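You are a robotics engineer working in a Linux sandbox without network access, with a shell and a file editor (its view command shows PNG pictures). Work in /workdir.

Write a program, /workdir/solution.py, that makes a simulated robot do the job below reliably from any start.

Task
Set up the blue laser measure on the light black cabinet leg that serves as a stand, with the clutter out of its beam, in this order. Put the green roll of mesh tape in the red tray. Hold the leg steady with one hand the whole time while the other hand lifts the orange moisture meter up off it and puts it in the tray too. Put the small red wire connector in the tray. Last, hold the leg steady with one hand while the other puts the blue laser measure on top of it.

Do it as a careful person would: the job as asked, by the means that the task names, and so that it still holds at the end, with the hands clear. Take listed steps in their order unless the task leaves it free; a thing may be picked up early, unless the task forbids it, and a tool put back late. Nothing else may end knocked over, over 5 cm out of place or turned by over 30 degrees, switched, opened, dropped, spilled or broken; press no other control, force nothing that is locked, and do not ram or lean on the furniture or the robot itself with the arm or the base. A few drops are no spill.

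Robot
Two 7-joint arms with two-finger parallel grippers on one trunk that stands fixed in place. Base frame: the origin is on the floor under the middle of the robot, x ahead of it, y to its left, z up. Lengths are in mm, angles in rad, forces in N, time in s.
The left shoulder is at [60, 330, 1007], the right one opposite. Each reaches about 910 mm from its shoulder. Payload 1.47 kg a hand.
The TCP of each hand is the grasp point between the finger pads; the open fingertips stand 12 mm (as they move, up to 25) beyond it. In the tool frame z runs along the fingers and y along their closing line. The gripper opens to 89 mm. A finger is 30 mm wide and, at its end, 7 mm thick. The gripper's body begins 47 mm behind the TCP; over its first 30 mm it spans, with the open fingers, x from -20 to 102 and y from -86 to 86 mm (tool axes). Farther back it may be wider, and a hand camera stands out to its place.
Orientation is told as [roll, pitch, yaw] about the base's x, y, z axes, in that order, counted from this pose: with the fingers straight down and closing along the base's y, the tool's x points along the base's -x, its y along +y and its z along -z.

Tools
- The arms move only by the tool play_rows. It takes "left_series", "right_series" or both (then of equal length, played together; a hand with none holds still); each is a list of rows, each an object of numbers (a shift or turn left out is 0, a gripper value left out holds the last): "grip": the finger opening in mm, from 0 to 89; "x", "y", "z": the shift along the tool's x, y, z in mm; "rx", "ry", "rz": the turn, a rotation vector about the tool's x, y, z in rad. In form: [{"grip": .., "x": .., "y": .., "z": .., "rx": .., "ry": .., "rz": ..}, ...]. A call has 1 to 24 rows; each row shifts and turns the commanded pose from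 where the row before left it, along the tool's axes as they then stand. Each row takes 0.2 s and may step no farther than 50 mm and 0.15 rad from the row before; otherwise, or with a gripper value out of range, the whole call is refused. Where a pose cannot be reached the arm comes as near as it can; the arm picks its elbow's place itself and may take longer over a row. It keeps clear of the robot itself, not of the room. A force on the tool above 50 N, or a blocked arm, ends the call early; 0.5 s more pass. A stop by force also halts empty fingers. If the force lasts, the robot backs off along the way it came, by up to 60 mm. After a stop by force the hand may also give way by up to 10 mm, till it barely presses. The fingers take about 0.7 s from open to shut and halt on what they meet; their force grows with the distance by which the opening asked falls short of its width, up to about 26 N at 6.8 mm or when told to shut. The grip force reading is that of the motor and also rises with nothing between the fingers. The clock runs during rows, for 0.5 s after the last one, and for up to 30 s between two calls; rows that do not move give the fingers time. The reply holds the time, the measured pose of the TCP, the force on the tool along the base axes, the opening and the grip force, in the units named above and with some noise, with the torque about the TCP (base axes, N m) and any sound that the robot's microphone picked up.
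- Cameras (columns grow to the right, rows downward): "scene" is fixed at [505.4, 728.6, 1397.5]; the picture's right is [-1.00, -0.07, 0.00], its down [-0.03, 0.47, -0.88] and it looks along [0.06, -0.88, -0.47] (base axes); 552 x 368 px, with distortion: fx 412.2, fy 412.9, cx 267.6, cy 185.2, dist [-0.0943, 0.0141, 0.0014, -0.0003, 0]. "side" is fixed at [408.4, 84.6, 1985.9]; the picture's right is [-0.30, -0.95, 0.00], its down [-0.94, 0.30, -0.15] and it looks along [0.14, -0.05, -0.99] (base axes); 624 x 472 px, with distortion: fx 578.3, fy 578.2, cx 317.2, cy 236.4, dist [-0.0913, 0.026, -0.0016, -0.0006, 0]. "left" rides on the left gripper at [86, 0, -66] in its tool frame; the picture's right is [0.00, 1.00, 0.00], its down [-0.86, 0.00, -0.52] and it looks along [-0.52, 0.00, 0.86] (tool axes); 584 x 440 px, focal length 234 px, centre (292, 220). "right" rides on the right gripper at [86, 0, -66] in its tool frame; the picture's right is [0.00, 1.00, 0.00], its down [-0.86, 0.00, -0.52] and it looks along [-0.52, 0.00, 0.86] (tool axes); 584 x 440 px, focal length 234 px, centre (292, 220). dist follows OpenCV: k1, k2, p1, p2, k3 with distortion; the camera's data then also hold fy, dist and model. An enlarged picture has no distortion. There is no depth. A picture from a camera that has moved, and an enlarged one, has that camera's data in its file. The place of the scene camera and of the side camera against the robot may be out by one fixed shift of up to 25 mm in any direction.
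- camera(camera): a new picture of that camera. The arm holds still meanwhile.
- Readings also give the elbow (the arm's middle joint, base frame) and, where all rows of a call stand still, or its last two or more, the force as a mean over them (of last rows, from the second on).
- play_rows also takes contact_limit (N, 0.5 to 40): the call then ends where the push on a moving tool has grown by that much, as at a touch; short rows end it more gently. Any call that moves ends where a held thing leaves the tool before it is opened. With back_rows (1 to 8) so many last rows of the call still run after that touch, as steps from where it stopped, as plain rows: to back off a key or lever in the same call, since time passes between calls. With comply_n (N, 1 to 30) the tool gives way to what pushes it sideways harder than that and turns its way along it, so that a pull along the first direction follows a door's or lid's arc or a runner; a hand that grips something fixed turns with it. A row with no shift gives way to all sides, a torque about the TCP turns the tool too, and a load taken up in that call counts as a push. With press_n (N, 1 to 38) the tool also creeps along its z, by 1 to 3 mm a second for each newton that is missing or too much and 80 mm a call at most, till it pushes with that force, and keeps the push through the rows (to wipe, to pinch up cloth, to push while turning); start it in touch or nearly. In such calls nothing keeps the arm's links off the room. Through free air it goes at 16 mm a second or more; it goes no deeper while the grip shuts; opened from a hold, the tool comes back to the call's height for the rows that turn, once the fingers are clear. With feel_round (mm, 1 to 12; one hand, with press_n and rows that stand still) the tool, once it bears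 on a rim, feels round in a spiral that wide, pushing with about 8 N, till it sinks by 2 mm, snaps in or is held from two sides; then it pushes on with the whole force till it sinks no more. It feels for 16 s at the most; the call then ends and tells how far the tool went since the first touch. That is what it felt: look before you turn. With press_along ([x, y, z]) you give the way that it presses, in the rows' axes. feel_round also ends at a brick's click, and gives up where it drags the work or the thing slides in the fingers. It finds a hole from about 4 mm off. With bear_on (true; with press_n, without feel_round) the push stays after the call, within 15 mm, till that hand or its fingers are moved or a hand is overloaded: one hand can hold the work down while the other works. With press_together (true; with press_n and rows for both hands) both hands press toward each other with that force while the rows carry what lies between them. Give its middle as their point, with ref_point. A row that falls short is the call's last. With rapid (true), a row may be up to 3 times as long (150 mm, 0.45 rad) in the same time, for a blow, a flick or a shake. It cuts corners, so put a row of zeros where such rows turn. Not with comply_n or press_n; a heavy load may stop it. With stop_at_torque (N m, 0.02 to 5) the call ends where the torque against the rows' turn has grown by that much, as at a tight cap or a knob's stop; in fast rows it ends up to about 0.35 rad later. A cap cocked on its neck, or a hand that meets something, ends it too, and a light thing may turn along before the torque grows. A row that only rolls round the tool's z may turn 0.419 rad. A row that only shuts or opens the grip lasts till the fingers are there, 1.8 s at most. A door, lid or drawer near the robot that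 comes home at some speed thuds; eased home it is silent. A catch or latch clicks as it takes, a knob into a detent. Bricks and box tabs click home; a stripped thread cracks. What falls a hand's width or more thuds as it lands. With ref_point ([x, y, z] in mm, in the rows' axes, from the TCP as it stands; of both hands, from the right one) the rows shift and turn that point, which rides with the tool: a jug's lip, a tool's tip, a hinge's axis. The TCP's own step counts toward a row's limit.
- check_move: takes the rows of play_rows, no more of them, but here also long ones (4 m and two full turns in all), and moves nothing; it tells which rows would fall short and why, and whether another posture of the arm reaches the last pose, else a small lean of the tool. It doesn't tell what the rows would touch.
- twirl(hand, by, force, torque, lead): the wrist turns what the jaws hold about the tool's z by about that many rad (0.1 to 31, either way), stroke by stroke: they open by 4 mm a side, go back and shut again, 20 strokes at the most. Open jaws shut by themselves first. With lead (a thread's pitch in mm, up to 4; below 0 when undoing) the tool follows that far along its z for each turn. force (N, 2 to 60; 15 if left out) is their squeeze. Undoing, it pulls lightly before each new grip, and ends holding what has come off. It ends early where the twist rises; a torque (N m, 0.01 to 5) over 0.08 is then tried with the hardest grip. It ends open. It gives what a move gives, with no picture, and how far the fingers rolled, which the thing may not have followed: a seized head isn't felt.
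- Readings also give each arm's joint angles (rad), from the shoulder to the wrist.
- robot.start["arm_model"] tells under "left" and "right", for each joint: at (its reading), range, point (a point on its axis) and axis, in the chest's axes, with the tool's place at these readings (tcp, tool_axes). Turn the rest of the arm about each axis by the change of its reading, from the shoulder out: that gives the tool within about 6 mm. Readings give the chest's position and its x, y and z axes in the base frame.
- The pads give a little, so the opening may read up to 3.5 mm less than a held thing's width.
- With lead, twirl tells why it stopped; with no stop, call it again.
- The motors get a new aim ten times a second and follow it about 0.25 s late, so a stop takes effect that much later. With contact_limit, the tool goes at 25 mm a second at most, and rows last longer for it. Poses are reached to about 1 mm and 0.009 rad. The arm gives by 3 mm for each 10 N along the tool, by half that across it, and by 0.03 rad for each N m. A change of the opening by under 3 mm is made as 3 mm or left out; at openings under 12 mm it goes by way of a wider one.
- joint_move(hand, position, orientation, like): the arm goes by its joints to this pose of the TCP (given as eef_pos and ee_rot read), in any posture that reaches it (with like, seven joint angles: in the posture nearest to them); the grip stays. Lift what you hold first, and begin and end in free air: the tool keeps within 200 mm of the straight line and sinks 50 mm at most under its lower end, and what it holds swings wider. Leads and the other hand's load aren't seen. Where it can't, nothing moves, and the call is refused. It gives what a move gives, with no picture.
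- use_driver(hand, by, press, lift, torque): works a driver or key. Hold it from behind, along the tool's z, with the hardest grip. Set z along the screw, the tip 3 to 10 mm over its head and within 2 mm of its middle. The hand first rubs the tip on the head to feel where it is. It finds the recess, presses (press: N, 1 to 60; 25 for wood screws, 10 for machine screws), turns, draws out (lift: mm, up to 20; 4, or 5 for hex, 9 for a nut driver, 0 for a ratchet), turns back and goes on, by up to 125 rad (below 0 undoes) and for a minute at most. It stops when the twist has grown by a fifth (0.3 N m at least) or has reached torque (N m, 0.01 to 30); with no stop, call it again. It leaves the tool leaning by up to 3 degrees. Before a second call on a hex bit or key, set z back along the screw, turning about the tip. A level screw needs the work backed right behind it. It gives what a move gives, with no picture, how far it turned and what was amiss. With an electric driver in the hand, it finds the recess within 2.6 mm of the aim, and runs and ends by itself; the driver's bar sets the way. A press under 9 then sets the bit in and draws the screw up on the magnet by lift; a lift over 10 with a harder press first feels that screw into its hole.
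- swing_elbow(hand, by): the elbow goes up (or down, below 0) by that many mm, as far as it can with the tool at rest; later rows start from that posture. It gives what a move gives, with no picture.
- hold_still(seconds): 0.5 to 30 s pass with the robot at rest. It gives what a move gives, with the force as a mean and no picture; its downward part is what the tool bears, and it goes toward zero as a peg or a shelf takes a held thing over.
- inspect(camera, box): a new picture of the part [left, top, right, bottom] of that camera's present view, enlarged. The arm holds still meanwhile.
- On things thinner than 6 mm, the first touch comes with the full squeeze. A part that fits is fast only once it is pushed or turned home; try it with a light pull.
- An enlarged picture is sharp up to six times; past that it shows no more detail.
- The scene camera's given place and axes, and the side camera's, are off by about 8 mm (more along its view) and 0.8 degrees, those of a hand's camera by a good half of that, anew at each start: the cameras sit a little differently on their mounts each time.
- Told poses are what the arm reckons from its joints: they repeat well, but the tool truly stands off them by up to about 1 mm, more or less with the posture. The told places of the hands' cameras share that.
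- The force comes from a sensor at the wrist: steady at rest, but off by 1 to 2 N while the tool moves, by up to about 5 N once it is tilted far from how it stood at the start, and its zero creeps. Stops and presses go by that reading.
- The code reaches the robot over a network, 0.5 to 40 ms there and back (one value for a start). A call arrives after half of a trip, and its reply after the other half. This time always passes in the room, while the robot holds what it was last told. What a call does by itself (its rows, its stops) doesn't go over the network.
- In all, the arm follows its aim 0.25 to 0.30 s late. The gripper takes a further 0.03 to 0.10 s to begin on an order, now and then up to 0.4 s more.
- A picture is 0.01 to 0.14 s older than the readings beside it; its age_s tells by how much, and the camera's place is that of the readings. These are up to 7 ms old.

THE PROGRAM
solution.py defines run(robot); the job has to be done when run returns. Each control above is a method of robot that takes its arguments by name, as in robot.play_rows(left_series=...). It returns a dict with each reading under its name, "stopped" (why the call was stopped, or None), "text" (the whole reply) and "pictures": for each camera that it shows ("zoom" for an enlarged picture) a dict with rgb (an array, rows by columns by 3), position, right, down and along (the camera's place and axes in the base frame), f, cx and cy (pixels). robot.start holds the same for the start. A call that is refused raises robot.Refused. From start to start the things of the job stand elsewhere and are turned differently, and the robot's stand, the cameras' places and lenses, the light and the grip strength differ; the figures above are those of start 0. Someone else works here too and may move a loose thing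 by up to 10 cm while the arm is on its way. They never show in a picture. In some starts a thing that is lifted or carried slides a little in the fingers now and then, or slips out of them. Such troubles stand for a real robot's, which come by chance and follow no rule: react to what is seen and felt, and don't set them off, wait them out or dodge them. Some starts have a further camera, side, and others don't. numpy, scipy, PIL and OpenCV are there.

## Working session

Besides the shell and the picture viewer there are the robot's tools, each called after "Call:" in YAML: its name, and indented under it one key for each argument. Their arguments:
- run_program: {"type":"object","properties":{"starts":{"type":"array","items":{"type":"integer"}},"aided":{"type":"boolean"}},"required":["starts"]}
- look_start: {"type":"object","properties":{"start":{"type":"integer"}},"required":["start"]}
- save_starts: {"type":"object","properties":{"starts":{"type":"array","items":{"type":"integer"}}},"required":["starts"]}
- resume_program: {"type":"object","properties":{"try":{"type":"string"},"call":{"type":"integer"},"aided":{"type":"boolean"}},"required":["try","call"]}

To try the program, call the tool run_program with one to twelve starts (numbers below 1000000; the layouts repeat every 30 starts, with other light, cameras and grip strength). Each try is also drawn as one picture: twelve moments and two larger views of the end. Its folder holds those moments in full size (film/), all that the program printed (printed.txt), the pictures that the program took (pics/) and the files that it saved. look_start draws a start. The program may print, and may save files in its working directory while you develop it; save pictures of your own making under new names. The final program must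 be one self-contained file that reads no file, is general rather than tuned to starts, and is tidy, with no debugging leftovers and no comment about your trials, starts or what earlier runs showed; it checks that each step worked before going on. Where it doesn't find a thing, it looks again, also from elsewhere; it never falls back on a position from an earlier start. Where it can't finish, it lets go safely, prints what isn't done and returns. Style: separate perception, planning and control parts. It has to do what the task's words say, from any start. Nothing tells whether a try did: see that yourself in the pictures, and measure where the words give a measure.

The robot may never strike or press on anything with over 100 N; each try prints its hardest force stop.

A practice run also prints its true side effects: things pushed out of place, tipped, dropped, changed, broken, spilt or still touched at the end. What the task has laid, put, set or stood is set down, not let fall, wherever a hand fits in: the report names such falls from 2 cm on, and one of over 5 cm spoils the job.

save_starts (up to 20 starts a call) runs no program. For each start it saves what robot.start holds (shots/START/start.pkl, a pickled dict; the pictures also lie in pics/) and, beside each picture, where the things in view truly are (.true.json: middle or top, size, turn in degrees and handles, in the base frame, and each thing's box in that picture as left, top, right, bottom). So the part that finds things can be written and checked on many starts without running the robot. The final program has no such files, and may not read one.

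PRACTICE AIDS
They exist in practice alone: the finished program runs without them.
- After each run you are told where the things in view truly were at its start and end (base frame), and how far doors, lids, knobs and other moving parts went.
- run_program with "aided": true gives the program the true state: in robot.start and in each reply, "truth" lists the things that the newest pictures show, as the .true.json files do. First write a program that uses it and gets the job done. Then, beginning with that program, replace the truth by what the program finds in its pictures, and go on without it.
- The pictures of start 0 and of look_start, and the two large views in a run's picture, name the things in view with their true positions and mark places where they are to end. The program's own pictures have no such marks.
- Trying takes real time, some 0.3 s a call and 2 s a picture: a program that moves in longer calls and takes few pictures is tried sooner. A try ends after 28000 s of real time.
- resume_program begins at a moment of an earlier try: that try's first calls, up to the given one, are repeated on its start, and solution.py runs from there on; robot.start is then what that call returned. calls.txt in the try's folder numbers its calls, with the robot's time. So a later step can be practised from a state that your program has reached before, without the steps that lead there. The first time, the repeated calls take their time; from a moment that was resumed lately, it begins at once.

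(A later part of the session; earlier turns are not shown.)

```bash
cd /workdir && sed -n 328,418p src/f_task.py; cat src/e_control.py
```

```text
        self.lookout.load = SimpleNamespace(hand=hand, thing=thing, held=grasp.held, width=gap,
                                            origin=self.room.poses.pop(thing))
        self.trails[hand] = []
        off = self.driver.tool(hand) @ invert(grasp.tool)
        try:
            self.convey([off @ pose for pose in plan.lift.waypoints], step=5, contact_limit=15)
        except Setback:
            if not (plan.lift.roofed and self.lookout.load):
                raise
            self.work_loose()

    def work_loose(self):
        """Draw a load that is wedged by the wall toward the bench's front, rocking it."""
        load, driver, front = self.lookout.load, self.driver, -self.room.bench[:3, 1]
        start = driver.tool(load.hand)
        for stroke in range(30):
            tool = driver.tool(load.hand)
            if (tool - start)[:3, 3] @ front > 20:
                return
            pivot = shift(*((tool @ load.held)[:3, 3] - 0.9 * load.thing.radius * front))
            angles = 0.12 * (-1) ** stroke * np.sin(np.arange(1, 7) * np.pi / 6)
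            driver.press_through(load.hand, [pivot @ turn(z=angle) @ invert(pivot) @ tool
                                             for angle in angles], front, min(35, 26 + 2 * stroke))
            self.check_grip()
        self.put_down_here()
        raise Setback(f"the {load.thing.name} is stuck")

    def convey(self, waypoints, **options):
        """Move the loaded hand, and check that the load is still in it."""
        try:
            self.follow(self.lookout.load.hand, waypoints, **options)
        finally:
            self.check_grip()

    def check_grip(self):
        load = self.lookout.load
        if self.driver.gap(load.hand) < 0.5 * load.width:
            self.lookout.lose_load()
            raise Setback(f"the {load.thing.name} slipped out of the fingers")

    def look_past_load(self):
        shot = self.lookout.shoot(self.lookout.load.hand)
        self.lookout.weigh_up_load(shot)
        self.lookout.observe([shot])

    def choose_delivery(self, places):
        """A way for the load to one of these places, with as much room as can be had."""
        load, room = self.lookout.load, self.lookout.now()
        wary = room.wary().steadied() if self.hold else room.wary()
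        for model, tries, thorough in ((wary, 4, False), (room, 6, False), (room, 12, True)):
            space = Workspace(model, load.hand)
            delivery = plan_delivery(space, space.joints, load.thing, load.held, space.gap, places,
                                     tries, thorough)
            if delivery:
                break
        return delivery

    def bring_over(self, targets):
        """Carry the load to just over a target, as often as it takes; gives the delivery."""
        load, driver, poses = self.lookout.load, self.driver, self.room.poses
        hand, thing = load.hand, load.thing
        self.look_past_load()
        for _ in range(4):
            held, planned = load.held, dict(poses)
            delivery = self.choose_delivery(
                targets(self.room, thing, resting_attitude(thing, driver.tool(hand) @ held)))
            if delivery is None:
                break
            note('delivery', delivery.cost, 'short', delivery.short, 'cl', delivery.carry.clearance, delivery.target[:3, 3])  #DEV
            self.convey(delivery.carry.waypoints[:-1])
            self.look_past_load()
            if displacement(thing, held, load.held) < 7 and all(
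                    displacement(one, pose, poses[one]) < 4 for one, pose in planned.items()
                    if length((pose - delivery.target)[:2, 3]) < one.radius + 150):
                delivery.tool = delivery.tool @ held @ invert(load.held)
                return delivery
        raise Setback(f"there is no way to set the {thing.name} down")

    def deliver(self, targets):
        """Set the load down on a target by touch, let go and back out."""
        load, driver = self.lookout.load, self.driver
        hand, thing = load.hand, load.thing
        delivery = self.bring_over(targets)
        down = delivery.tool
        over = shift(z=driver.tool(hand)[2, 3] - down[2, 3]) @ down
        self.convey([over], step=8)
        touched = (driver.glide(hand, shift(z=6) @ down, step=5, contact_limit=3.5)
                   or driver.glide(hand, shift(z=0 if delivery.short else -5) @ down, step=1.5,
                                   contact_limit=2.5))
        self.check_grip()
        note('set down', bool(touched), (driver.tool(hand) - down)[:3, 3])  #DEV


# ======================================================================================
# Control
# ======================================================================================

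FINGERS_DOWN = np.diag([-1.0, 1.0, -1.0])


class Driver:
    """The robot's controls in terms of poses, and its latest readings.

    Each move gives the reason why it stopped early, or None.
    """

    def __init__(self, robot):
        self.robot = robot
        self.readings = dict(robot.start)

    def tool(self, hand):
        spin = Rotation.from_euler("xyz", self.readings[hand + "_ee_rot"]).as_matrix()
        return pose_of(self.readings[hand + "_eef_pos"], spin @ FINGERS_DOWN)

    def joints(self, hand):
        return np.array(self.readings[hand + "_joint angles"], float)

    def gap(self, hand):
        return float(np.clip(self.readings[hand + "_finger_gap"], 0, OPEN))

    def picture(self, camera):
        return self.robot.camera(camera=camera)["pictures"][camera]

    def command(self, control, **arguments):
        reply = getattr(self.robot, control)(**arguments)
        self.readings.update(reply)
        trace_call(self, control, arguments, reply)  #DEV
        return reply["stopped"]

    def pause(self, seconds):
        self.command("hold_still", seconds=seconds)

    def pass_through(self, hand, poses, **options):
        """Take the tool through these poses, one row each."""
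        rows = []
        for start, end in zip([self.tool(hand)] + list(poses), poses):
            step = invert(start) @ end
            values = np.r_[step[:3, 3], Rotation.from_matrix(step[:3, :3]).as_rotvec()]
            rows.append(dict(zip(("x", "y", "z", "rx", "ry", "rz"), values.tolist())))
        for first in range(0, len(rows), 24):
            series = {hand + "_series": rows[first:first + 24]}
            stopped = self.command("play_rows", **series, **options)
            if stopped:
                return stopped
        return None

    def glide(self, hand, goal, step=30.0, **options):
        """Move the tool straight to a pose; long steps start and end gently."""
        start = self.tool(hand)
        distance, angle = apart(start, goal)
        if distance < 0.7 and angle < 0.006:
            return None
        count = int(np.ceil(max(distance / step, angle / min(0.13, step / 200))))
        shares = np.r_[0.3, 0.7, np.ones(count - 1), 0.7, 0.3] if step > 8 else np.ones(count)
        poses = blend(start, goal, np.cumsum(shares) / shares.sum())
        return self.pass_through(hand, poses, **options)

    def swing(self, hand, arm, joints):
        """Move an arm by its joints, or along the same way by rows where that is refused."""
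        tool = arm.tool(joints)
        angles = Rotation.from_matrix(tool[:3, :3] @ FINGERS_DOWN).as_euler("xyz")
        try:
            return self.command("joint_move", hand=hand, position=tool[:3, 3].tolist(),
                                orientation=angles.tolist(), like=joints.tolist())
        except self.robot.Refused as refusal:  #DEV
            note('REFUSED', refusal)  #DEV
            way = list(arm.tool(np.linspace(self.joints(hand), joints, 12)[1:]))  #DEV
            return self.pass_through(hand, subdivided([self.tool(hand)] + way, 35, 0.13)[1:])  #DEV
        except self.robot.Refused:
            way = list(arm.tool(np.linspace(self.joints(hand), joints, 12)[1:]))
            return self.pass_through(hand, subdivided([self.tool(hand)] + way, 35, 0.13)[1:])

    def grip(self, hand, *gaps):
        """Take the fingers through these openings."""
        rows = [{"grip": float(np.clip(gap, 0, OPEN))} for gap in gaps]
        return self.command("play_rows", **{hand + "_series": rows})

    def set_gap(self, hand, gap):
        if abs(self.gap(hand) - gap) > 2.5:
            self.grip(hand, gap)

    def squeeze(self, hand, width):
        """Close on something of about this width, slowly where the pads meet it."""
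        self.grip(hand, *np.arange(min(self.gap(hand) - 3, width + 15), width - 7, -3), 0)
        return self.gap(hand)

    def let_go(self, hand, opening):
        """Open the fingers, slowly at first."""
        gap = self.gap(hand)
        self.grip(hand, *np.arange(gap + 1, min(opening - 3, gap + 14), 3), opening)

    def press_through(self, hand, poses, direction, force):
        """Take the tool through these poses while it presses in a direction."""
        return self.pass_through(hand, poses, press_n=force,
                                 press_along=(direction @ self.tool(hand)[:3, :3]).tolist())
```

```bash
cd /workdir && awk '$1+0>=577 && $1+0<=636' runs/031_start108/trace.txt | grep -v " fit " | cut -c1-260; tail -30 runs/031_start108/trace.txt | cut -c1-200
```

```text
577.3| 311   > l joint 0 [ 221.2  533.9 1056.5] F [ 0.   0.2 -0.5] g 88.90  dq 0.03  
577.3| 312       spot tray s85,s86 none
577.3| 314 PLAN 18 r 4.7(g2.6 t60 x32 o28|d0.9 sh0 cl10) hold 0.8 spare 19 slope 11
577.3| 333 PLAN 19 l 5.6(g0.4 t0 x11 o28|d0.6 sh0 cl4) None
600.1| 333   > l play_ 1 [ 221.6  533.6 1056.2] F [-0.2  0.4 -0.5] g 82.70   
603.1| 334   > l joint 0 [ 557.   483.7 1072. ] F [-2.9 -0.9 -2.7] g 82.70  dq 0.03  
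605.4| 334   > l joint 0 [631.1 211.1 941.9] F [-0.4  0.4 -0.4] g 82.70  dq 0.01  
607.8| 334   > l play_ 6 [670.4 227.3 929.8] F [-0.3  0.2 -0.3] g 82.70   
610.2| 334   > l play_ 6 [709.5 242.7 916. ] F [-0.5  0.3 -0.5] g 82.70   
613.6| 334   > l play_ 9 [709.5 242.8 915.9] F [-0.9  0.4  2.2] g 54.80   
613.6| 334 gripped laser measure 54.80 55
614.8| 334   > l play_ 3 [709.4 242.8 927.7] F [-0.3  0.3 -2.2] g 54.80   
614.8| 334 in hand laser measure 0.87 0.89 True [ 0.1 -0.1 -1.2] [ 0.4 -0.1  0.2] s90 err [-0.6  1.  -0.7]
614.8| 334 delivery 0.50 short 0 cl 4.94 [679.9 243.2 905. ]
616.2| 334   > l play_ 4 [709.4 243.1 939.2] F [-0.5  0.3 -2.1] g 54.80   
618.6| 334   > l play_ 8 [696.7 242.3 943.7] F [-1.   0.6  1.5] g 16.10  stopped in row 7 (left hand): the held thing left the tool; the commanded pose is now the measured one 
618.6| 334 SETBACK the laser measure slipped out of the fingers
618.6| 334 escape
622.1| 334   > l play_ 14 [ 696.7  242.4 1012.4] F [-0.4  0.4 -2.3] g 16.10   
623.3| 334   > l joint 0 [ 697.4  244.5 1012. ] F [-0.5  0.1 -2.3] g 16.10  dq 1.10 stopped (left hand): the arm was blocked; the commanded pose is now the measured one the left forearm leant on something, up to 19 N stops so far: 1
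623.3| 334 SETBACK the left arm was stopped: stopped (left hand): the arm was blocked; the commanded pose is now the measured one
623.3| 334 escape
624.5| 334   > l play_ 12 [ 695.4  242.9 1011.8] F [-0.3 -0.1 -3. ] g 16.10  stopped in row 4 (left hand): the arm was blocked; the commanded pose is now the measured one the left forearm leant on something, up to 46 N hardest press of base, trunk or arm so fa
625.7| 334   > l joint 0 [ 695.4  244.9 1011.2] F [-0.8  0.  -2.5] g 16.10  dq 0.99 stopped (left hand): the arm was blocked; the commanded pose is now the measured one the left forearm leant on something, up to 23 N hardest press of base, trunk or arm so far:
625.7| 334 SETBACK the left arm was stopped: stopped (left hand): the arm was blocked; the commanded pose is now the measured one
625.7| 334 escape
626.9| 334   > l play_ 13 [ 693.2  244.5 1010.6] F [-0.8  0.1 -2.5] g 16.10  stopped in row 4 (left hand): the arm was blocked (forearm on something outside); the commanded pose is now th the left forearm leant on something, up to 34 N hardest press of base, t
628.5| 334   > l joint 0 [ 672.4  246.2 1006. ] F [-3.5  0.5 -2.9] g 0.00  dq 0.49 stopped (left hand): the held thing left the tool; the commanded pose is now the measured one hardest press of base, trunk or arm so far: 40 N stops so far: 4
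628.5| 334 SETBACK the left arm was stopped: stopped (left hand): the held thing left the tool; the commanded pose is now the measured one
630.6| 334   > l joint 0 [ 622.2  252.  1029.4] F [-1.8 -0.7 -1.9] g 0.00  dq 0.01  hardest press of base, trunk or arm so far: 40 N stops so far: 4
632.0| 334   > l play_ 1 [ 622.3  251.9 1029.3] F [-1.9 -0.6 -1.8] g 88.40   hardest press of base, trunk or arm so far: 40 N stops so far: 4
632.0| 335       spot measure l91 [699.4 237.6 905. ] -13 up 1 sup 0.92 view 1.00 moved 5.38 err [-0.6  0.6 -0. ]
633.6| 335   > l joint 0 [ 522.7  322.3 1036.4] F [-1.5 -0.2 -1.4] g 88.40  dq 0.01  hardest press of base, trunk or arm so far: 40 N stops so far: 4
635.2| 335   > l joint 0 [ 221.1  532.7 1057.4] F [-0.4  0.  -0.6] g 88.40  dq 0.03  hardest press of base, trunk or arm so far: 40 N stops so far: 4
635.2| 335       spot tray s92,s93 none
635.2| 337 PLAN 20 r 6.3(g3.3 t52 x43 o28|d1.7 sh0 cl1) hold 0.8 spare 20 slope 11
635.2| 355 PLAN 21 l 5.5(g0.5 t0 x18 o28|d0.7 sh0 cl4) None
731.1| 359   > r play_ 3 [667.1 184.6 931.4] F [ 0.   0.1 -1.8] g 54.80   hardest press of base, trunk or arm so far: 40 N stops so far: 4
731.1| 359 in hand laser measure 0.95 0.82 True [ 0.3 -0.7 -0.7] [-0.1 -1.3 -0.1] s111 err [-0.9 -1.2 -0.4]
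731.1| 359       fit tray r111 [418.2 250.3 920. ] -0 up 1 sup 0.77 view 0.18 moved 2.58 err [-2.8 -0.7 -0. ]
731.1| 359       fit leg r111 [420.9 502.3 940. ] 0 up 1 sup 1.00 view 0.83 moved 3.26 err [-2.1  2.3  0. ]
731.1| 359 delivery 0.57 short 0 cl 16.11 [ 423.4  500.1 1005. ]
733.2| 359   > r play_ 7 [ 666.7  184.2 1035.8] F [-0.3  0.2 -1.6] g 54.80   hardest press of base, trunk or arm so far: 40 N stops so far: 4
735.8| 359   > r play_ 10 [ 537.7  318.4 1034.2] F [-0.2  0.1 -1.9] g 54.80   hardest press of base, trunk or arm so far: 40 N stops so far: 4
738.4| 359   > r play_ 10 [ 406.4  453.4 1033.3] F [-0.2 -0.2 -2. ] g 54.80   hardest press of base, trunk or arm so far: 40 N stops so far: 4
738.4| 359 in hand laser measure 0.95 0.68 True [-0.  -0.1 -0. ] [ 0.1 -0.   0.2] s112 err [-0.9 -0.5 -0.1]
739.2| 359   > r play_ 1 [ 407.8  452.5 1033.1] F [-0.3 -0.1 -1.9] g 54.80   hardest press of base, trunk or arm so far: 40 N stops so far: 4
740.2| 359   > r play_ 2 [ 406.4  452.1 1026.5] F [-0.1 -0.1 -1.7] g 54.80   hardest press of base, trunk or arm so far: 40 N stops so far: 4
742.2| 359   > r play_ 9 [ 406.6  452.7 1019.5] F [-0.2 -0.1  0.1] g 54.80  stopped in row 8 (right hand): the force on the tool changed by as much as was asked; the commanded pose now l hardest press
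742.2| 359 set down True [-0.3  0.1  0.5]
744.4| 359   > r play_ 6 [ 406.6  452.7 1019.2] F [-0.1 -0.1 -0.2] g 76.30   hardest press of base, trunk or arm so far: 40 N stops so far: 4
746.8| 359   > r play_ 9 [ 387.8  400.6 1061.5] F [-0.3 -0.2 -0.1] g 76.30   hardest press of base, trunk or arm so far: 40 N stops so far: 4
746.8| 359       fit tray r113 [419.8 249.6 920. ] -0 up 1 sup 0.90 view 0.21 moved 2.03 err [-1.2 -1.4 -0. ]
746.8| 359       fit measure r113 [ 423.5  500.7 1005. ] -110 up 1 sup 0.61 view 0.71 moved 0.62 err [-0.5 -0.3 -0. ]
746.8| 360       spot measure r113 [475.9 567.5 917.5] 71 up -0 sup 0.61 view 0.87 moved 122.27 err [ 51.9  66.5 -87.5]
750.1| 360   > r joint 0 [ 579.6 -330.3 1071.9] F [-0.3  0.4 -0.1] g 76.30  dq 0.00  hardest press of base, trunk or arm so far: 40 N stops so far: 4
752.6| 360   > r joint 0 [ 221.2 -533.5 1056.7] F [-0.2  0.2  0.1] g 76.30  dq 0.03  hardest press of base, trunk or arm so far: 40 N stops so far: 4
753.5| 360   > r play_ 1 [ 221.3 -533.5 1056.7] F [-0.3  0.  -0.2] g 88.40   hardest press of base, trunk or arm so far: 40 N stops so far: 4
755.7| 360   > l play_ 6 [411.9 505.3 940.7] F [-2.7 -0.5 -3.5] g 78.10   hardest press of base, trunk or arm so far: 40 N stops so far: 4
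758.3| 360   > l play_ 10 [340.  537.4 955.8] F [-2.7 -0.6 -3.5] g 78.10   hardest press of base, trunk or arm so far: 40 N stops so far: 4
758.3| 360       fit tray l114 [420.4 248.7 920. ] -0 up 1 sup 0.42 view 0.53 moved 2.75 err [-0.6 -2.3 -0. ]
758.3| 360       fit leg l114 [422.9 500.5 940. ] 0 up 1 sup 0.88 view 0.80 moved 0.56 err [-0.1  0.5  0. ]
758.3| 360       fit tape l114 [463.9 252.9 919. ] -40 up 1 sup 0.93 view 0.51 moved 1.91 err [-1.1  1.9  0. ]
758.3| 360       fit meter l114 [339.3 264.3 908. ] -82 up 1 sup 0.93 view 0.25 moved 3.73 err [-0.6  1.9 -0. ]
758.3| 360       fit measure l114 [ 422.7  501.6 1005. ] -111 up 1 sup 0.83 view 1.00 moved 1.19 err [-1.3  0.6 -0. ]
762.0| 360   > l joint 0 [ 222.   533.7 1057. ] F [-0.1  0.6 -0.7] g 78.10  dq 0.02  hardest press of base, trunk or arm so far: 40 N stops so far: 4
763.0| 360   > l play_ 1 [ 222.   533.6 1056.9] F [-0.2  0.5 -0.7] g 88.90   hardest press of base, trunk or arm so far: 40 N stops so far: 4
```

```bash
cd /workdir && sed -n 1,470p src/d_plan.py
```

```text
# Clearances are measured up to this much; hands keep this much more from each other.
AMPLE = 25.0
BETWEEN_ARMS = 6.0
CLUTTER_HEIGHT = 10.0
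HEADROOM = 8.0
BERTH = 6.0


class Room:
    """What is known to stand where: bench, things, flat clutter, arms' joints and openings.

    headroom is kept free under what hangs overhead, and berth round what could be toppled;
    mishaps counts the grasps that went wrong.
    """

    def __init__(self, arms):
        self.arms = arms
        self.bench = None
        self.clutter = None
        self.poses = {}
        self.stances = {}
        self.headroom = self.berth = 0.0
        self.mishaps = Counter()

    def imagined(self, poses=(), stances=()):
        """A copy in which arms or things stand elsewhere (things also nowhere, with None)."""
        room = copy.copy(self)
        room.poses = {thing: pose for thing, pose in {**self.poses, **dict(poses)}.items()
                      if pose is not None}
        room.stances = {**self.stances, **dict(stances)}
        return room

    def wary(self):
        """A copy with margins to spare."""
        room = self.imagined()
        room.headroom, room.berth = HEADROOM, BERTH
        return room

    def steadied(self):
        """A copy in which the leg is held and can't be toppled."""
        room = self.imagined()
        room.berth = 0.0
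        return room

    def body(self, hand, model=hand_bulk):
        """Balls round an arm and its hand as they stand."""
        arm, (joints, gap) = self.arms[hand], self.stances[hand]
        return np.vstack([arm.balls(joints[None])[0], placed(arm.tool(joints), model(round(gap)))])

    def over_bench(self, points, margin=0.0):
        local = carry(invert(self.bench), points)
        return np.maximum(from_span(local[..., 0], FIXTURES["bench"][0]),
                          from_span(local[..., 1], FIXTURES["bench"][1])) < -margin

    def from_fixtures(self, groups):
        """For each group of balls, its distance from the fixed parts of the workplace."""
        local = np.concatenate([carry(invert(self.bench), groups[..., :3]), groups[..., 3:]], -1)
        low, high = bounds(local)
        least = np.full(len(groups), AMPLE)
        for box in np.array(list(FIXTURES.values()), float):
            box[2, 0] -= self.headroom
            near = np.all((low < box[:, 1] + AMPLE) & (high > box[:, 0] - AMPLE), axis=1)
            if near.any():
                distances = (from_box(local[near], *box) - local[near, :, 3]).min(axis=1)
                least[near] = np.minimum(least[near], distances)
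        return least

    def from_things(self, groups):
        """For each group of balls, its distance from the things."""
        least = np.full(groups.shape[:2], AMPLE)
        spans = list(zip(*bounds(groups.reshape(-1, 4))))
        for thing, pose in self.poses.items():
            if from_box(pose[:3, 3], *spans) > thing.radius + AMPLE:
                continue
            near = length(groups[..., :3] - pose[:3, 3]) - groups[..., 3] < thing.radius + AMPLE
            close = groups[near]
            if len(close):
                distances = thing.distance(carry(invert(pose), close[:, :3])) - close[:, 3]
                berth = self.berth if pose[2, 3] > BENCH_TOP + 45 else 0.0
                least[near] = np.minimum(least[near], distances - berth)
        above = groups[..., 2] - groups[..., 3] - BENCH_TOP - CLUTTER_HEIGHT
        low = above < AMPLE
        if self.clutter is not None and low.any():
            beside = self.clutter.query(groups[low][:, :2], distance_upper_bound=100)[0]
            beside -= groups[low][:, 3] + 3
            least[low] = np.minimum(least[low], np.maximum(beside, above[low]))
        return least.min(axis=1)


def from_balls(groups, others, farthest=60.0):
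    """For each ball of an array, its distance from the nearest of some others, up to a limit."""
    flat = groups.reshape(-1, 4)
    spans = np.full(len(flat), farthest)
    low, high = bounds(flat)
    others = others[from_box(others, *zip(low, high)) - others[:, 3] < farthest]
    if len(others):
        near = from_box(flat, *zip(*bounds(others))) - flat[:, 3] < farthest
        gaps = (cdist(others[:, :3], flat[near, :3]) - others[:, 3:]).min(axis=0) - flat[near, 3]
        spans[near] = np.minimum(gaps, farthest)
    return spans.reshape(groups.shape[:-1])


def tight(clearance, wanted):
    """A cost that is 0 with the wanted clearance and 1 with none."""
    return np.maximum(0, 1 - clearance / wanted) ** 2


def eased(clearances, poses):
    """Clearances along a way, with what is lacking at its start forgiven for the first 60 mm."""
    covered = np.r_[0, np.cumsum(apart(poses[1:], poses[:-1])[0])]
    return clearances + max(0, 1.5 - clearances[0]) * np.clip(2 - covered / 30, 0, 1)


def cheapest(options):
    return min(filter(None, options), key=lambda option: option.cost, default=None)


def by_cost(options):
    return sorted(options, key=lambda option: option.cost)


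class Workspace:
    """The room as one arm meets it, with the other arm standing in it."""

    def __init__(self, room, hand):
        self.room, self.hand, self.arm = room, hand, room.arms[hand]
        self.joints, self.gap = room.stances[hand]
        column = room.arms[other(hand)].column()
        self.coarse = np.vstack([column, room.body(other(hand))])
        self.fine = np.vstack([column, room.body(other(hand), hand_balls)])

    def imagined(self, poses):
        return Workspace(self.room.imagined(poses), self.hand)

    def inward(self, point):
        """The level direction from a point toward the shoulder."""
        return unit((self.arm.shoulder - point) * [1, 1, 0])

    def from_other_arm(self, groups):
        least = from_balls(groups, self.coarse)
        close = least < AMPLE
        if close.any():
            least[close] = from_balls(groups[close], self.fine)
        return least.min(axis=1) - BETWEEN_ARMS

    def from_all(self, groups):
        return np.minimum.reduce([self.room.from_fixtures(groups), self.room.from_things(groups),
                                  self.from_other_arm(groups)])

    def load_clearance(self, thing, poses):
        return self.from_all(placed(poses, balls(thing.skin)))

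    def hand_clearance(self, tools, gap):
        """How far the hand keeps from everything; the detailed model is used only where needed."""
        least = self.from_all(placed(tools, hand_bulk(round(gap))))
        doubtful = np.flatnonzero(least < 16)
        for stride in (11, 1) if len(doubtful) > 30 else (1,):
            if len(doubtful):
                detail = hand_balls(round(gap))[::stride]
                least[doubtful] = self.from_all(placed(tools[doubtful], detail))
                doubtful = doubtful[least[doubtful] > -1]
        return least

    def arm_clearance(self, joints, gap):
        """How far the arm keeps from everything, and its hand from its own upper arm."""
        limbs = self.arm.balls(joints)
        hand = placed(self.arm.tool(joints), hand_bulk(round(gap)))
        tip = np.concatenate([limbs[:, -2:], hand], axis=1)
        spans = length(tip[:, :, None, :3] - limbs[:, None, :5, :3])
        upper = (spans - tip[:, :, None, 3] - limbs[:, None, :5, 3]).min(axis=(1, 2))
        return np.minimum.reduce([self.from_all(limbs) - 4, upper - 10,
                                  from_balls(tip, self.arm.column()).min(axis=1) - 10])

    def clearance(self, joints, gap):
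        return np.minimum(self.hand_clearance(self.arm.tool(joints), gap),
                          self.arm_clearance(joints, gap))

    def postures(self, tools, gap, leans=(0.0,)):
        """For each tool pose the best joint vector and its cost, which is inf if there is none."""
        best, costs = np.zeros((len(tools), 7)), np.full(len(tools), np.inf)
        near = np.flatnonzero(self.arm.in_range(tools))
        for lean in leans if len(near) else ():
            joints, reached = self.arm.reach(tools[near], lean)
            if reached.any():
                index, joints = near[reached], joints[reached]
                clearance = self.arm_clearance(joints, gap)
                cost = self.arm.strain(joints) + tight(clearance, 20) + 0.1 * abs(lean)
                better = (clearance > 1) & (cost < costs[index])
                best[index[better]], costs[index[better]] = joints[better], cost[better]
        return best, costs

    def sweep(self, joints, waypoints, gap):
        """Follow straight ways through the waypoints in thought; None if the arm can't.

        The result has the joints and the tool poses on the way, and the least clearance.
        """
        poses = subdivided([self.arm.tool(joints)] + waypoints, 30, 0.15)
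        if not self.arm.in_range(poses[1:]).all():
            return None
        tools = subdivided([poses[0]] + waypoints, 8, 0.06)
        clearance = eased(self.hand_clearance(tools, gap), tools).min()
        path = self.arm.follow(joints, poses) if clearance > 0 else None
        if path is None:
            return None
        clearance = min(clearance, eased(self.arm_clearance(path, gap), poses).min())
        return SimpleNamespace(path=path, tools=tools, waypoints=waypoints, clearance=clearance)


# ---- Ways of an empty hand -----------------------------------------------------------

def home_joints(arm, hand):
    """The arm drawn in and turned to its own side."""
    side = turn(z=0.9 if hand == "left" else -0.9)
    return arm.reach((shift(*arm.shoulder) @ side @ aimed((260, 0, 50), 0))[None])[0][0]


@functools.lru_cache(maxsize=None)
def transit_joints(arm):
    """Compact postures all round the shoulder, which serve as stops on a way."""
    forms = ((230, 50, 0), (300, 25, 0.15), (400, 50, 0.6), (520, 65, 0.95))
    tools = [shift(*arm.shoulder) @ turn(z=azimuth) @ aimed((radius, 0, height), 0, tilt)
             for azimuth in np.arange(-1.5, 1.6, 0.3) for radius, height, tilt in forms]
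    joints, reached = arm.reach(np.array(tools))
    return joints[reached]


def plan_travel(space, start, end, gap):
    """Joint vectors that lead an empty hand from start to end through free air, or None."""
    arm = space.arm
    ends = np.array([start, end])
    tools = arm.tool(ends)
    slack = np.minimum(space.clearance(ends, gap) - 1.5, 12)

    def free(a, b):
        line = np.linspace(a, b, int(np.abs(b - a).max() / 0.035) + 2)
        places = arm.tool(line)[:, :3, 3]
        needed = np.minimum(12, (slack + 0.08 * length(places[:, None] - tools[:, :3, 3])).min(1))
        straight = np.linspace(places[0], places[-1], len(line))
        return (length(places - straight).max() < 170
                and places[:, 2].min() > min(places[0, 2], places[-1, 2]) - 35
                and np.all(space.clearance(line, gap) > needed))

    if free(start, end):
        return [end]
    shares = (0.25, 0.5, 0.75)
    wishes = [(blend(*tools, share), (0, 60), (0, 60), shares) for share in shares]
    wishes += [(tools[k], (0, 80, 180), (-30, 0, 50, 110), (k, 0.25 + 0.5 * k)) for k in (0, 1)]
    wishes += [(tools[k] @ shift(z=-way), (0,), (0,), (k,)) for k in (0, 1) for way in (60, 130)]
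    goals, seeds = map(np.array, zip(*[
        (shift(*(way * space.inward(tool[:3, 3]) + rise * UP)) @ tool,
         start + share * (end - start))
        for tool, *spans in wishes for way, rise, share in itertools.product(*spans)]))
    solved, reached = arm.solve(goals, seeds)
    stops = np.vstack([transit_joints(arm), solved[reached]])
    stops = np.vstack([ends, stops[space.clearance(stops, gap) > 12]])
    spans = length((stops[:, None] - stops) * [1, 1, 0.7, 0.7, 0.4, 0.5, 0.2]) ** 1.3 + 0.4
    checked = set()
    for _ in range(600):
        total, before = dijkstra(spans, indices=1, return_predecessors=True)
        if not np.isfinite(total[0]):
            break
        route = [0]
        while route[-1] != 1:
            route.append(before[route[-1]])
        for a, b in zip(route, route[1:]):
            if (a, b) not in checked and not free(stops[a], stops[b]):
                spans[a, b] = spans[b, a] = 0
                break
            checked.add((a, b))
        else:
            return list(stops[route[1:]])
    return None


def ways_out(tool, distance):
    """Lists of waypoints by which a hand may leave a place."""
    back = -tool[:3, 2]
    level = unit((back if abs(back[2]) < 0.99 else -tool[:3, 0]) * [1, 1, 0])
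    ways = [[distance * back], [30 * UP, 30 * UP + (distance - 30) * back],
            [0.5 * distance * back, 0.5 * distance * (back + level)],
            [45 * UP, 45 * UP + (distance - 45) * level],
            [distance * (0.95 * level + 0.3 * UP)], [distance * level],
            [distance * (0.85 * back + 0.3 * UP)], [45 * back, 45 * back + 40 * UP],
            [0.6 * distance * back]]
    return [[shift(*step) @ tool for step in way] for way in ways]


def plan_way_out(space, joints, gap, distance):
    """The roomiest way of an empty hand back out of where it is; None if none is free."""
    found = []
    for rank, way in enumerate(ways_out(space.arm.tool(joints), distance)):
        result = space.sweep(joints, way, gap)
        if result is not None and result.clearance > 0.5:
            end = space.clearance(result.path[-1:], gap)[0]
            result.cost = 0.05 * rank + 0.5 * tight(result.clearance, 6) + tight(end, 15)
            found.append(result)
            if cheapest(found).cost < 0.05 * (rank + 3):
                break
    return cheapest(found)


def plan_escape(space, trail):
    """Of the trail by which a hand came and its ways out, the least crowded one."""
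    tool = space.arm.tool(space.joints)

    def crowding(way):
        tools = subdivided([tool] + way, 8, 0.06)
        return (tight(space.hand_clearance(tools, space.gap), 6).sum()
                + 10 * np.sum(~space.arm.in_range(tools)))

    return min([trail] * bool(trail) + ways_out(tool, 60), key=crowding)


def plan_way_in(space, joints, gap, distance):
    """A way out, taken in reverse, whose outer end the arm can get to from where it stands.

    Where there is room, that end lies higher than the things, in case one of them is moved.
    """
    way = plan_way_out(space, joints, gap, distance)
    if way is None:
        return None
    rise = LEG_TOP - bounds(placed(way.waypoints[-1], hand_balls(round(gap))))[0][2]
    higher = rise > 25 and space.sweep(
        joints, way.waypoints + [shift(z=rise) @ way.waypoints[-1]], gap)
    if higher and higher.clearance > way.clearance - 0.5:
        higher.cost = way.cost
        if plan_travel(space, space.joints, higher.path[-1], gap):
            return higher
    return way if plan_travel(space, space.joints, way.path[-1], gap) else None


def plan_views(space, point, slant):
    """Joint vectors from which the hand's camera has a point in clear view, best first.

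    The camera looks straight down, or slanting by about the given angle.
    """
    radial = heading(point - space.arm.shoulder)
    sight = HAND_CAMERA[:3, :3] @ [0, -0.12, 1.0]
    sides, tilts, distances = corners(np.radians([0, -30, 30, -60, 60, -90, 90]),
                                      np.radians([20, 35, 50, 65]), (230, 300, 380)).T
    offsets = -HAND_CAMERA[:3, 3] - distances[:, None] * sight
    tools = np.array([aimed(point, radial + side, tilt) @ shift(*offset)
                      for side, tilt, offset in zip(sides, tilts, offsets)])
    joints, strain = space.postures(tools, OPEN)
    costs = strain + 0.1 * np.abs(sides) + (tilts - 0.5 - slant) ** 2 + distances / 300
    usable = np.isfinite(strain) & (space.hand_clearance(tools, OPEN) > 15)
    return by_cost(SimpleNamespace(joints=joints[k], azimuth=radial + sides[k], cost=costs[k])
                   for k in np.flatnonzero(usable))


# ---- Grasps --------------------------------------------------------------------------

def pad_points(gap):
    return corners(np.linspace(-13.5, 13.5, 10), (0,), fingertip(gap) - 2 - np.arange(1.5, 39, 3))


def pinch(tilt, depth, width):
    """The tool pose whose pads reach this deep below the origin, centred on it.

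    Also gives how far the sunk part of the pads spreads to either side.
    """
    pad = carry(aimed((0, 0, 0), 0, tilt), pad_points(width))
    level = pad[:, 2].min() - 1.5 + depth
    sunk = pad[pad[:, 2] < level, 0]
    middle, spread = (sunk.max() + sunk.min()) / 2, np.ptp(sunk) / 2 + 1.5
    return aimed((-middle, 0, -level), 0, tilt), spread


def grasp_of(kind, tool, held, width, cost):
    """Grasps of one kind hold a thing alike; held is its pose in the tool frame."""
    return SimpleNamespace(kind=kind, tool=tool, held=held, width=round(width), cost=cost)


def device_grasps(thing, pose):
    """Pinches across a device that spare its keys, from above or slanting along it.

    A skew one turns the device square as it closes.
    """
    attitude = np.round(resting_attitude(thing, pose))
    _, width, height = np.abs(attitude[:3, :3] @ thing.size)
    jaws = corners(np.linspace(-18, 18, 7), (-width / 2 - 3, width / 2 + 3),
                   fingertip(width) + np.arange(3, -45, -6))
    for end, tilt, back, deep in itertools.product(
            (0, np.pi), np.radians([0, 12, 24, 34, 43, 52, 60]), (-22, 0, 14, 28, 40, 50), (0, 1)):
        seat = invert(attitude) @ turn(z=end) @ shift(-back, 0, height / 2)
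        grip, _ = pinch(tilt, 24 if deep else 17 + 3 * (tilt > 0.5), width)
        pad = carry(seat @ grip, pad_points(width))
        touching = np.all(np.abs(pad) < thing.size / 2 - 3, axis=1)
        if touching.sum() >= 20 and thing.distance(carry(seat @ grip, jaws)).min() > 2.5:
            cost = 0.3 * tilt ** 2 + (pad[touching, 0].mean() / 55) ** 2 + 18 / touching.sum()
            for skew in (0, -0.25, 0.25) if back > 20 else (0,):
                yield grasp_of((end, tilt, back, deep), pose @ seat @ turn(z=skew) @ grip,
                               invert(seat @ grip), width, cost + 5 * abs(skew))


def tape_grasps(thing, pose):
    """Pinches of the roll's wall, with one finger in the hole."""
    inner, outer = TAPE_RADII
    for side, tilt, depth in itertools.product(
            (-1, 1), np.radians([0, 12, 24, 32, 40, 52]), (22, 30, 38)):
        grip, spread = pinch(tilt, depth, 45)
        if spread < 25:
            wall = np.sqrt(inner ** 2 - spread ** 2)
            grip = shift(0, side * (outer + wall) / 2, thing.size[2] / 2) @ grip
            for azimuth in np.radians(np.arange(0, 360, 15)):
                yield grasp_of((side, tilt, depth), pose @ turn(z=azimuth) @ grip, invert(grip),
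                               outer - wall, 2.5 * tilt ** 2 + 15 / depth)


def connector_grasps(thing, pose):
    """Pinches across the connector, upright or lying."""
    lying = abs(pose[2, 2]) < 0.7
    azimuths = (heading(pose[:, 2]) + np.radians([-20, 0, 20, 160, 180, 200]) if lying
                else np.radians(np.arange(0, 360, 20)))
    top = thing.size[0 if lying else 2] / 2
    for tilt, spare in itertools.product(np.radians([0, 15, 30, 42, 52]), (5.5, 9)):
        grip = shift(z=top) @ pinch(tilt, 2 * top - spare, 17)[0]
        for azimuth in azimuths:
            tool = shift(*pose[:3, 3]) @ turn(z=azimuth) @ grip
            cost = tilt ** 2 + 8 / (2 * top - spare) + lying * abs(tool[:3, 1] @ pose[:3, 2])
            yield grasp_of((tilt, spare, lying * azimuth), tool,
                           invert(tool) @ pose if lying else invert(grip), 18, cost)


GRASPS = {TAPE: tape_grasps, METER: device_grasps, LASER: device_grasps,
          CONNECTOR: connector_grasps}


def plan_grasps(space, thing):
    """Grasps of a thing where it lies that the hand can take, cheapest first."""
    grasps = list(GRASPS[thing](thing, space.room.poses[thing]))
    tools, widths = np.array([g.tool for g in grasps]), np.array([g.width for g in grasps])
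    near = space.arm.in_range(tools)
    openings, fits = np.zeros(len(tools)), np.full(len(tools), np.inf)
    around = space.imagined({thing: None})
    for width in np.unique(widths[near]):
        index = np.flatnonzero(near & (widths == width))
        shut = around.hand_clearance(tools[index], width)
        for spare in (28, 20, 12):
            clearance = space.hand_clearance(tools[index], width + spare)
            fit = np.where((clearance > 2) & (shut > 1.5), tight(clearance, 7) + 4 / spare, np.inf)
            better = fit < fits[index]
            openings[index[better]], fits[index[better]] = width + spare, fit[better]
    index = np.flatnonzero(np.isfinite(fits))
    joints, strain = space.postures(tools[index], OPEN, leans=(0.0, -0.7, 0.7))
    for n, k in enumerate(index):
        grasps[k].hand, grasps[k].joints, grasps[k].opening = space.hand, joints[n], openings[k]
        grasps[k].cost += fits[k] + strain[n] + space.room.mishaps[space.hand, grasps[k].kind]
    return by_cost(grasps[k] for k in index[np.isfinite(strain)])


LEG_WIDTH = 37.0
LEG_OPENING = 78.0


def plan_holds(space):
    """Grasps of the leg's column from the side, near the fingertips; a few for each azimuth."""
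    x, y, _ = space.room.poses[LEG][:3, 3]
    azimuths, slopes, heights = corners(np.radians(np.arange(0, 360, 8)),
                                        np.radians([11, 15, 19, 22, 25, 28, 32]),
                                        (30, 36, 42, 48)).T
    tools = np.array([aimed((x, y, BENCH_TOP + height), azimuth, np.pi / 2 - slope) @ shift(z=-13)
                      for azimuth, slope, height in zip(azimuths, slopes, heights)])
    index = np.flatnonzero(space.arm.in_range(tools))
    if not len(index):
        return []
    clearance = np.minimum(space.hand_clearance(tools[index], LEG_OPENING),
                           space.hand_clearance(tools[index], LEG_WIDTH + 16))
```

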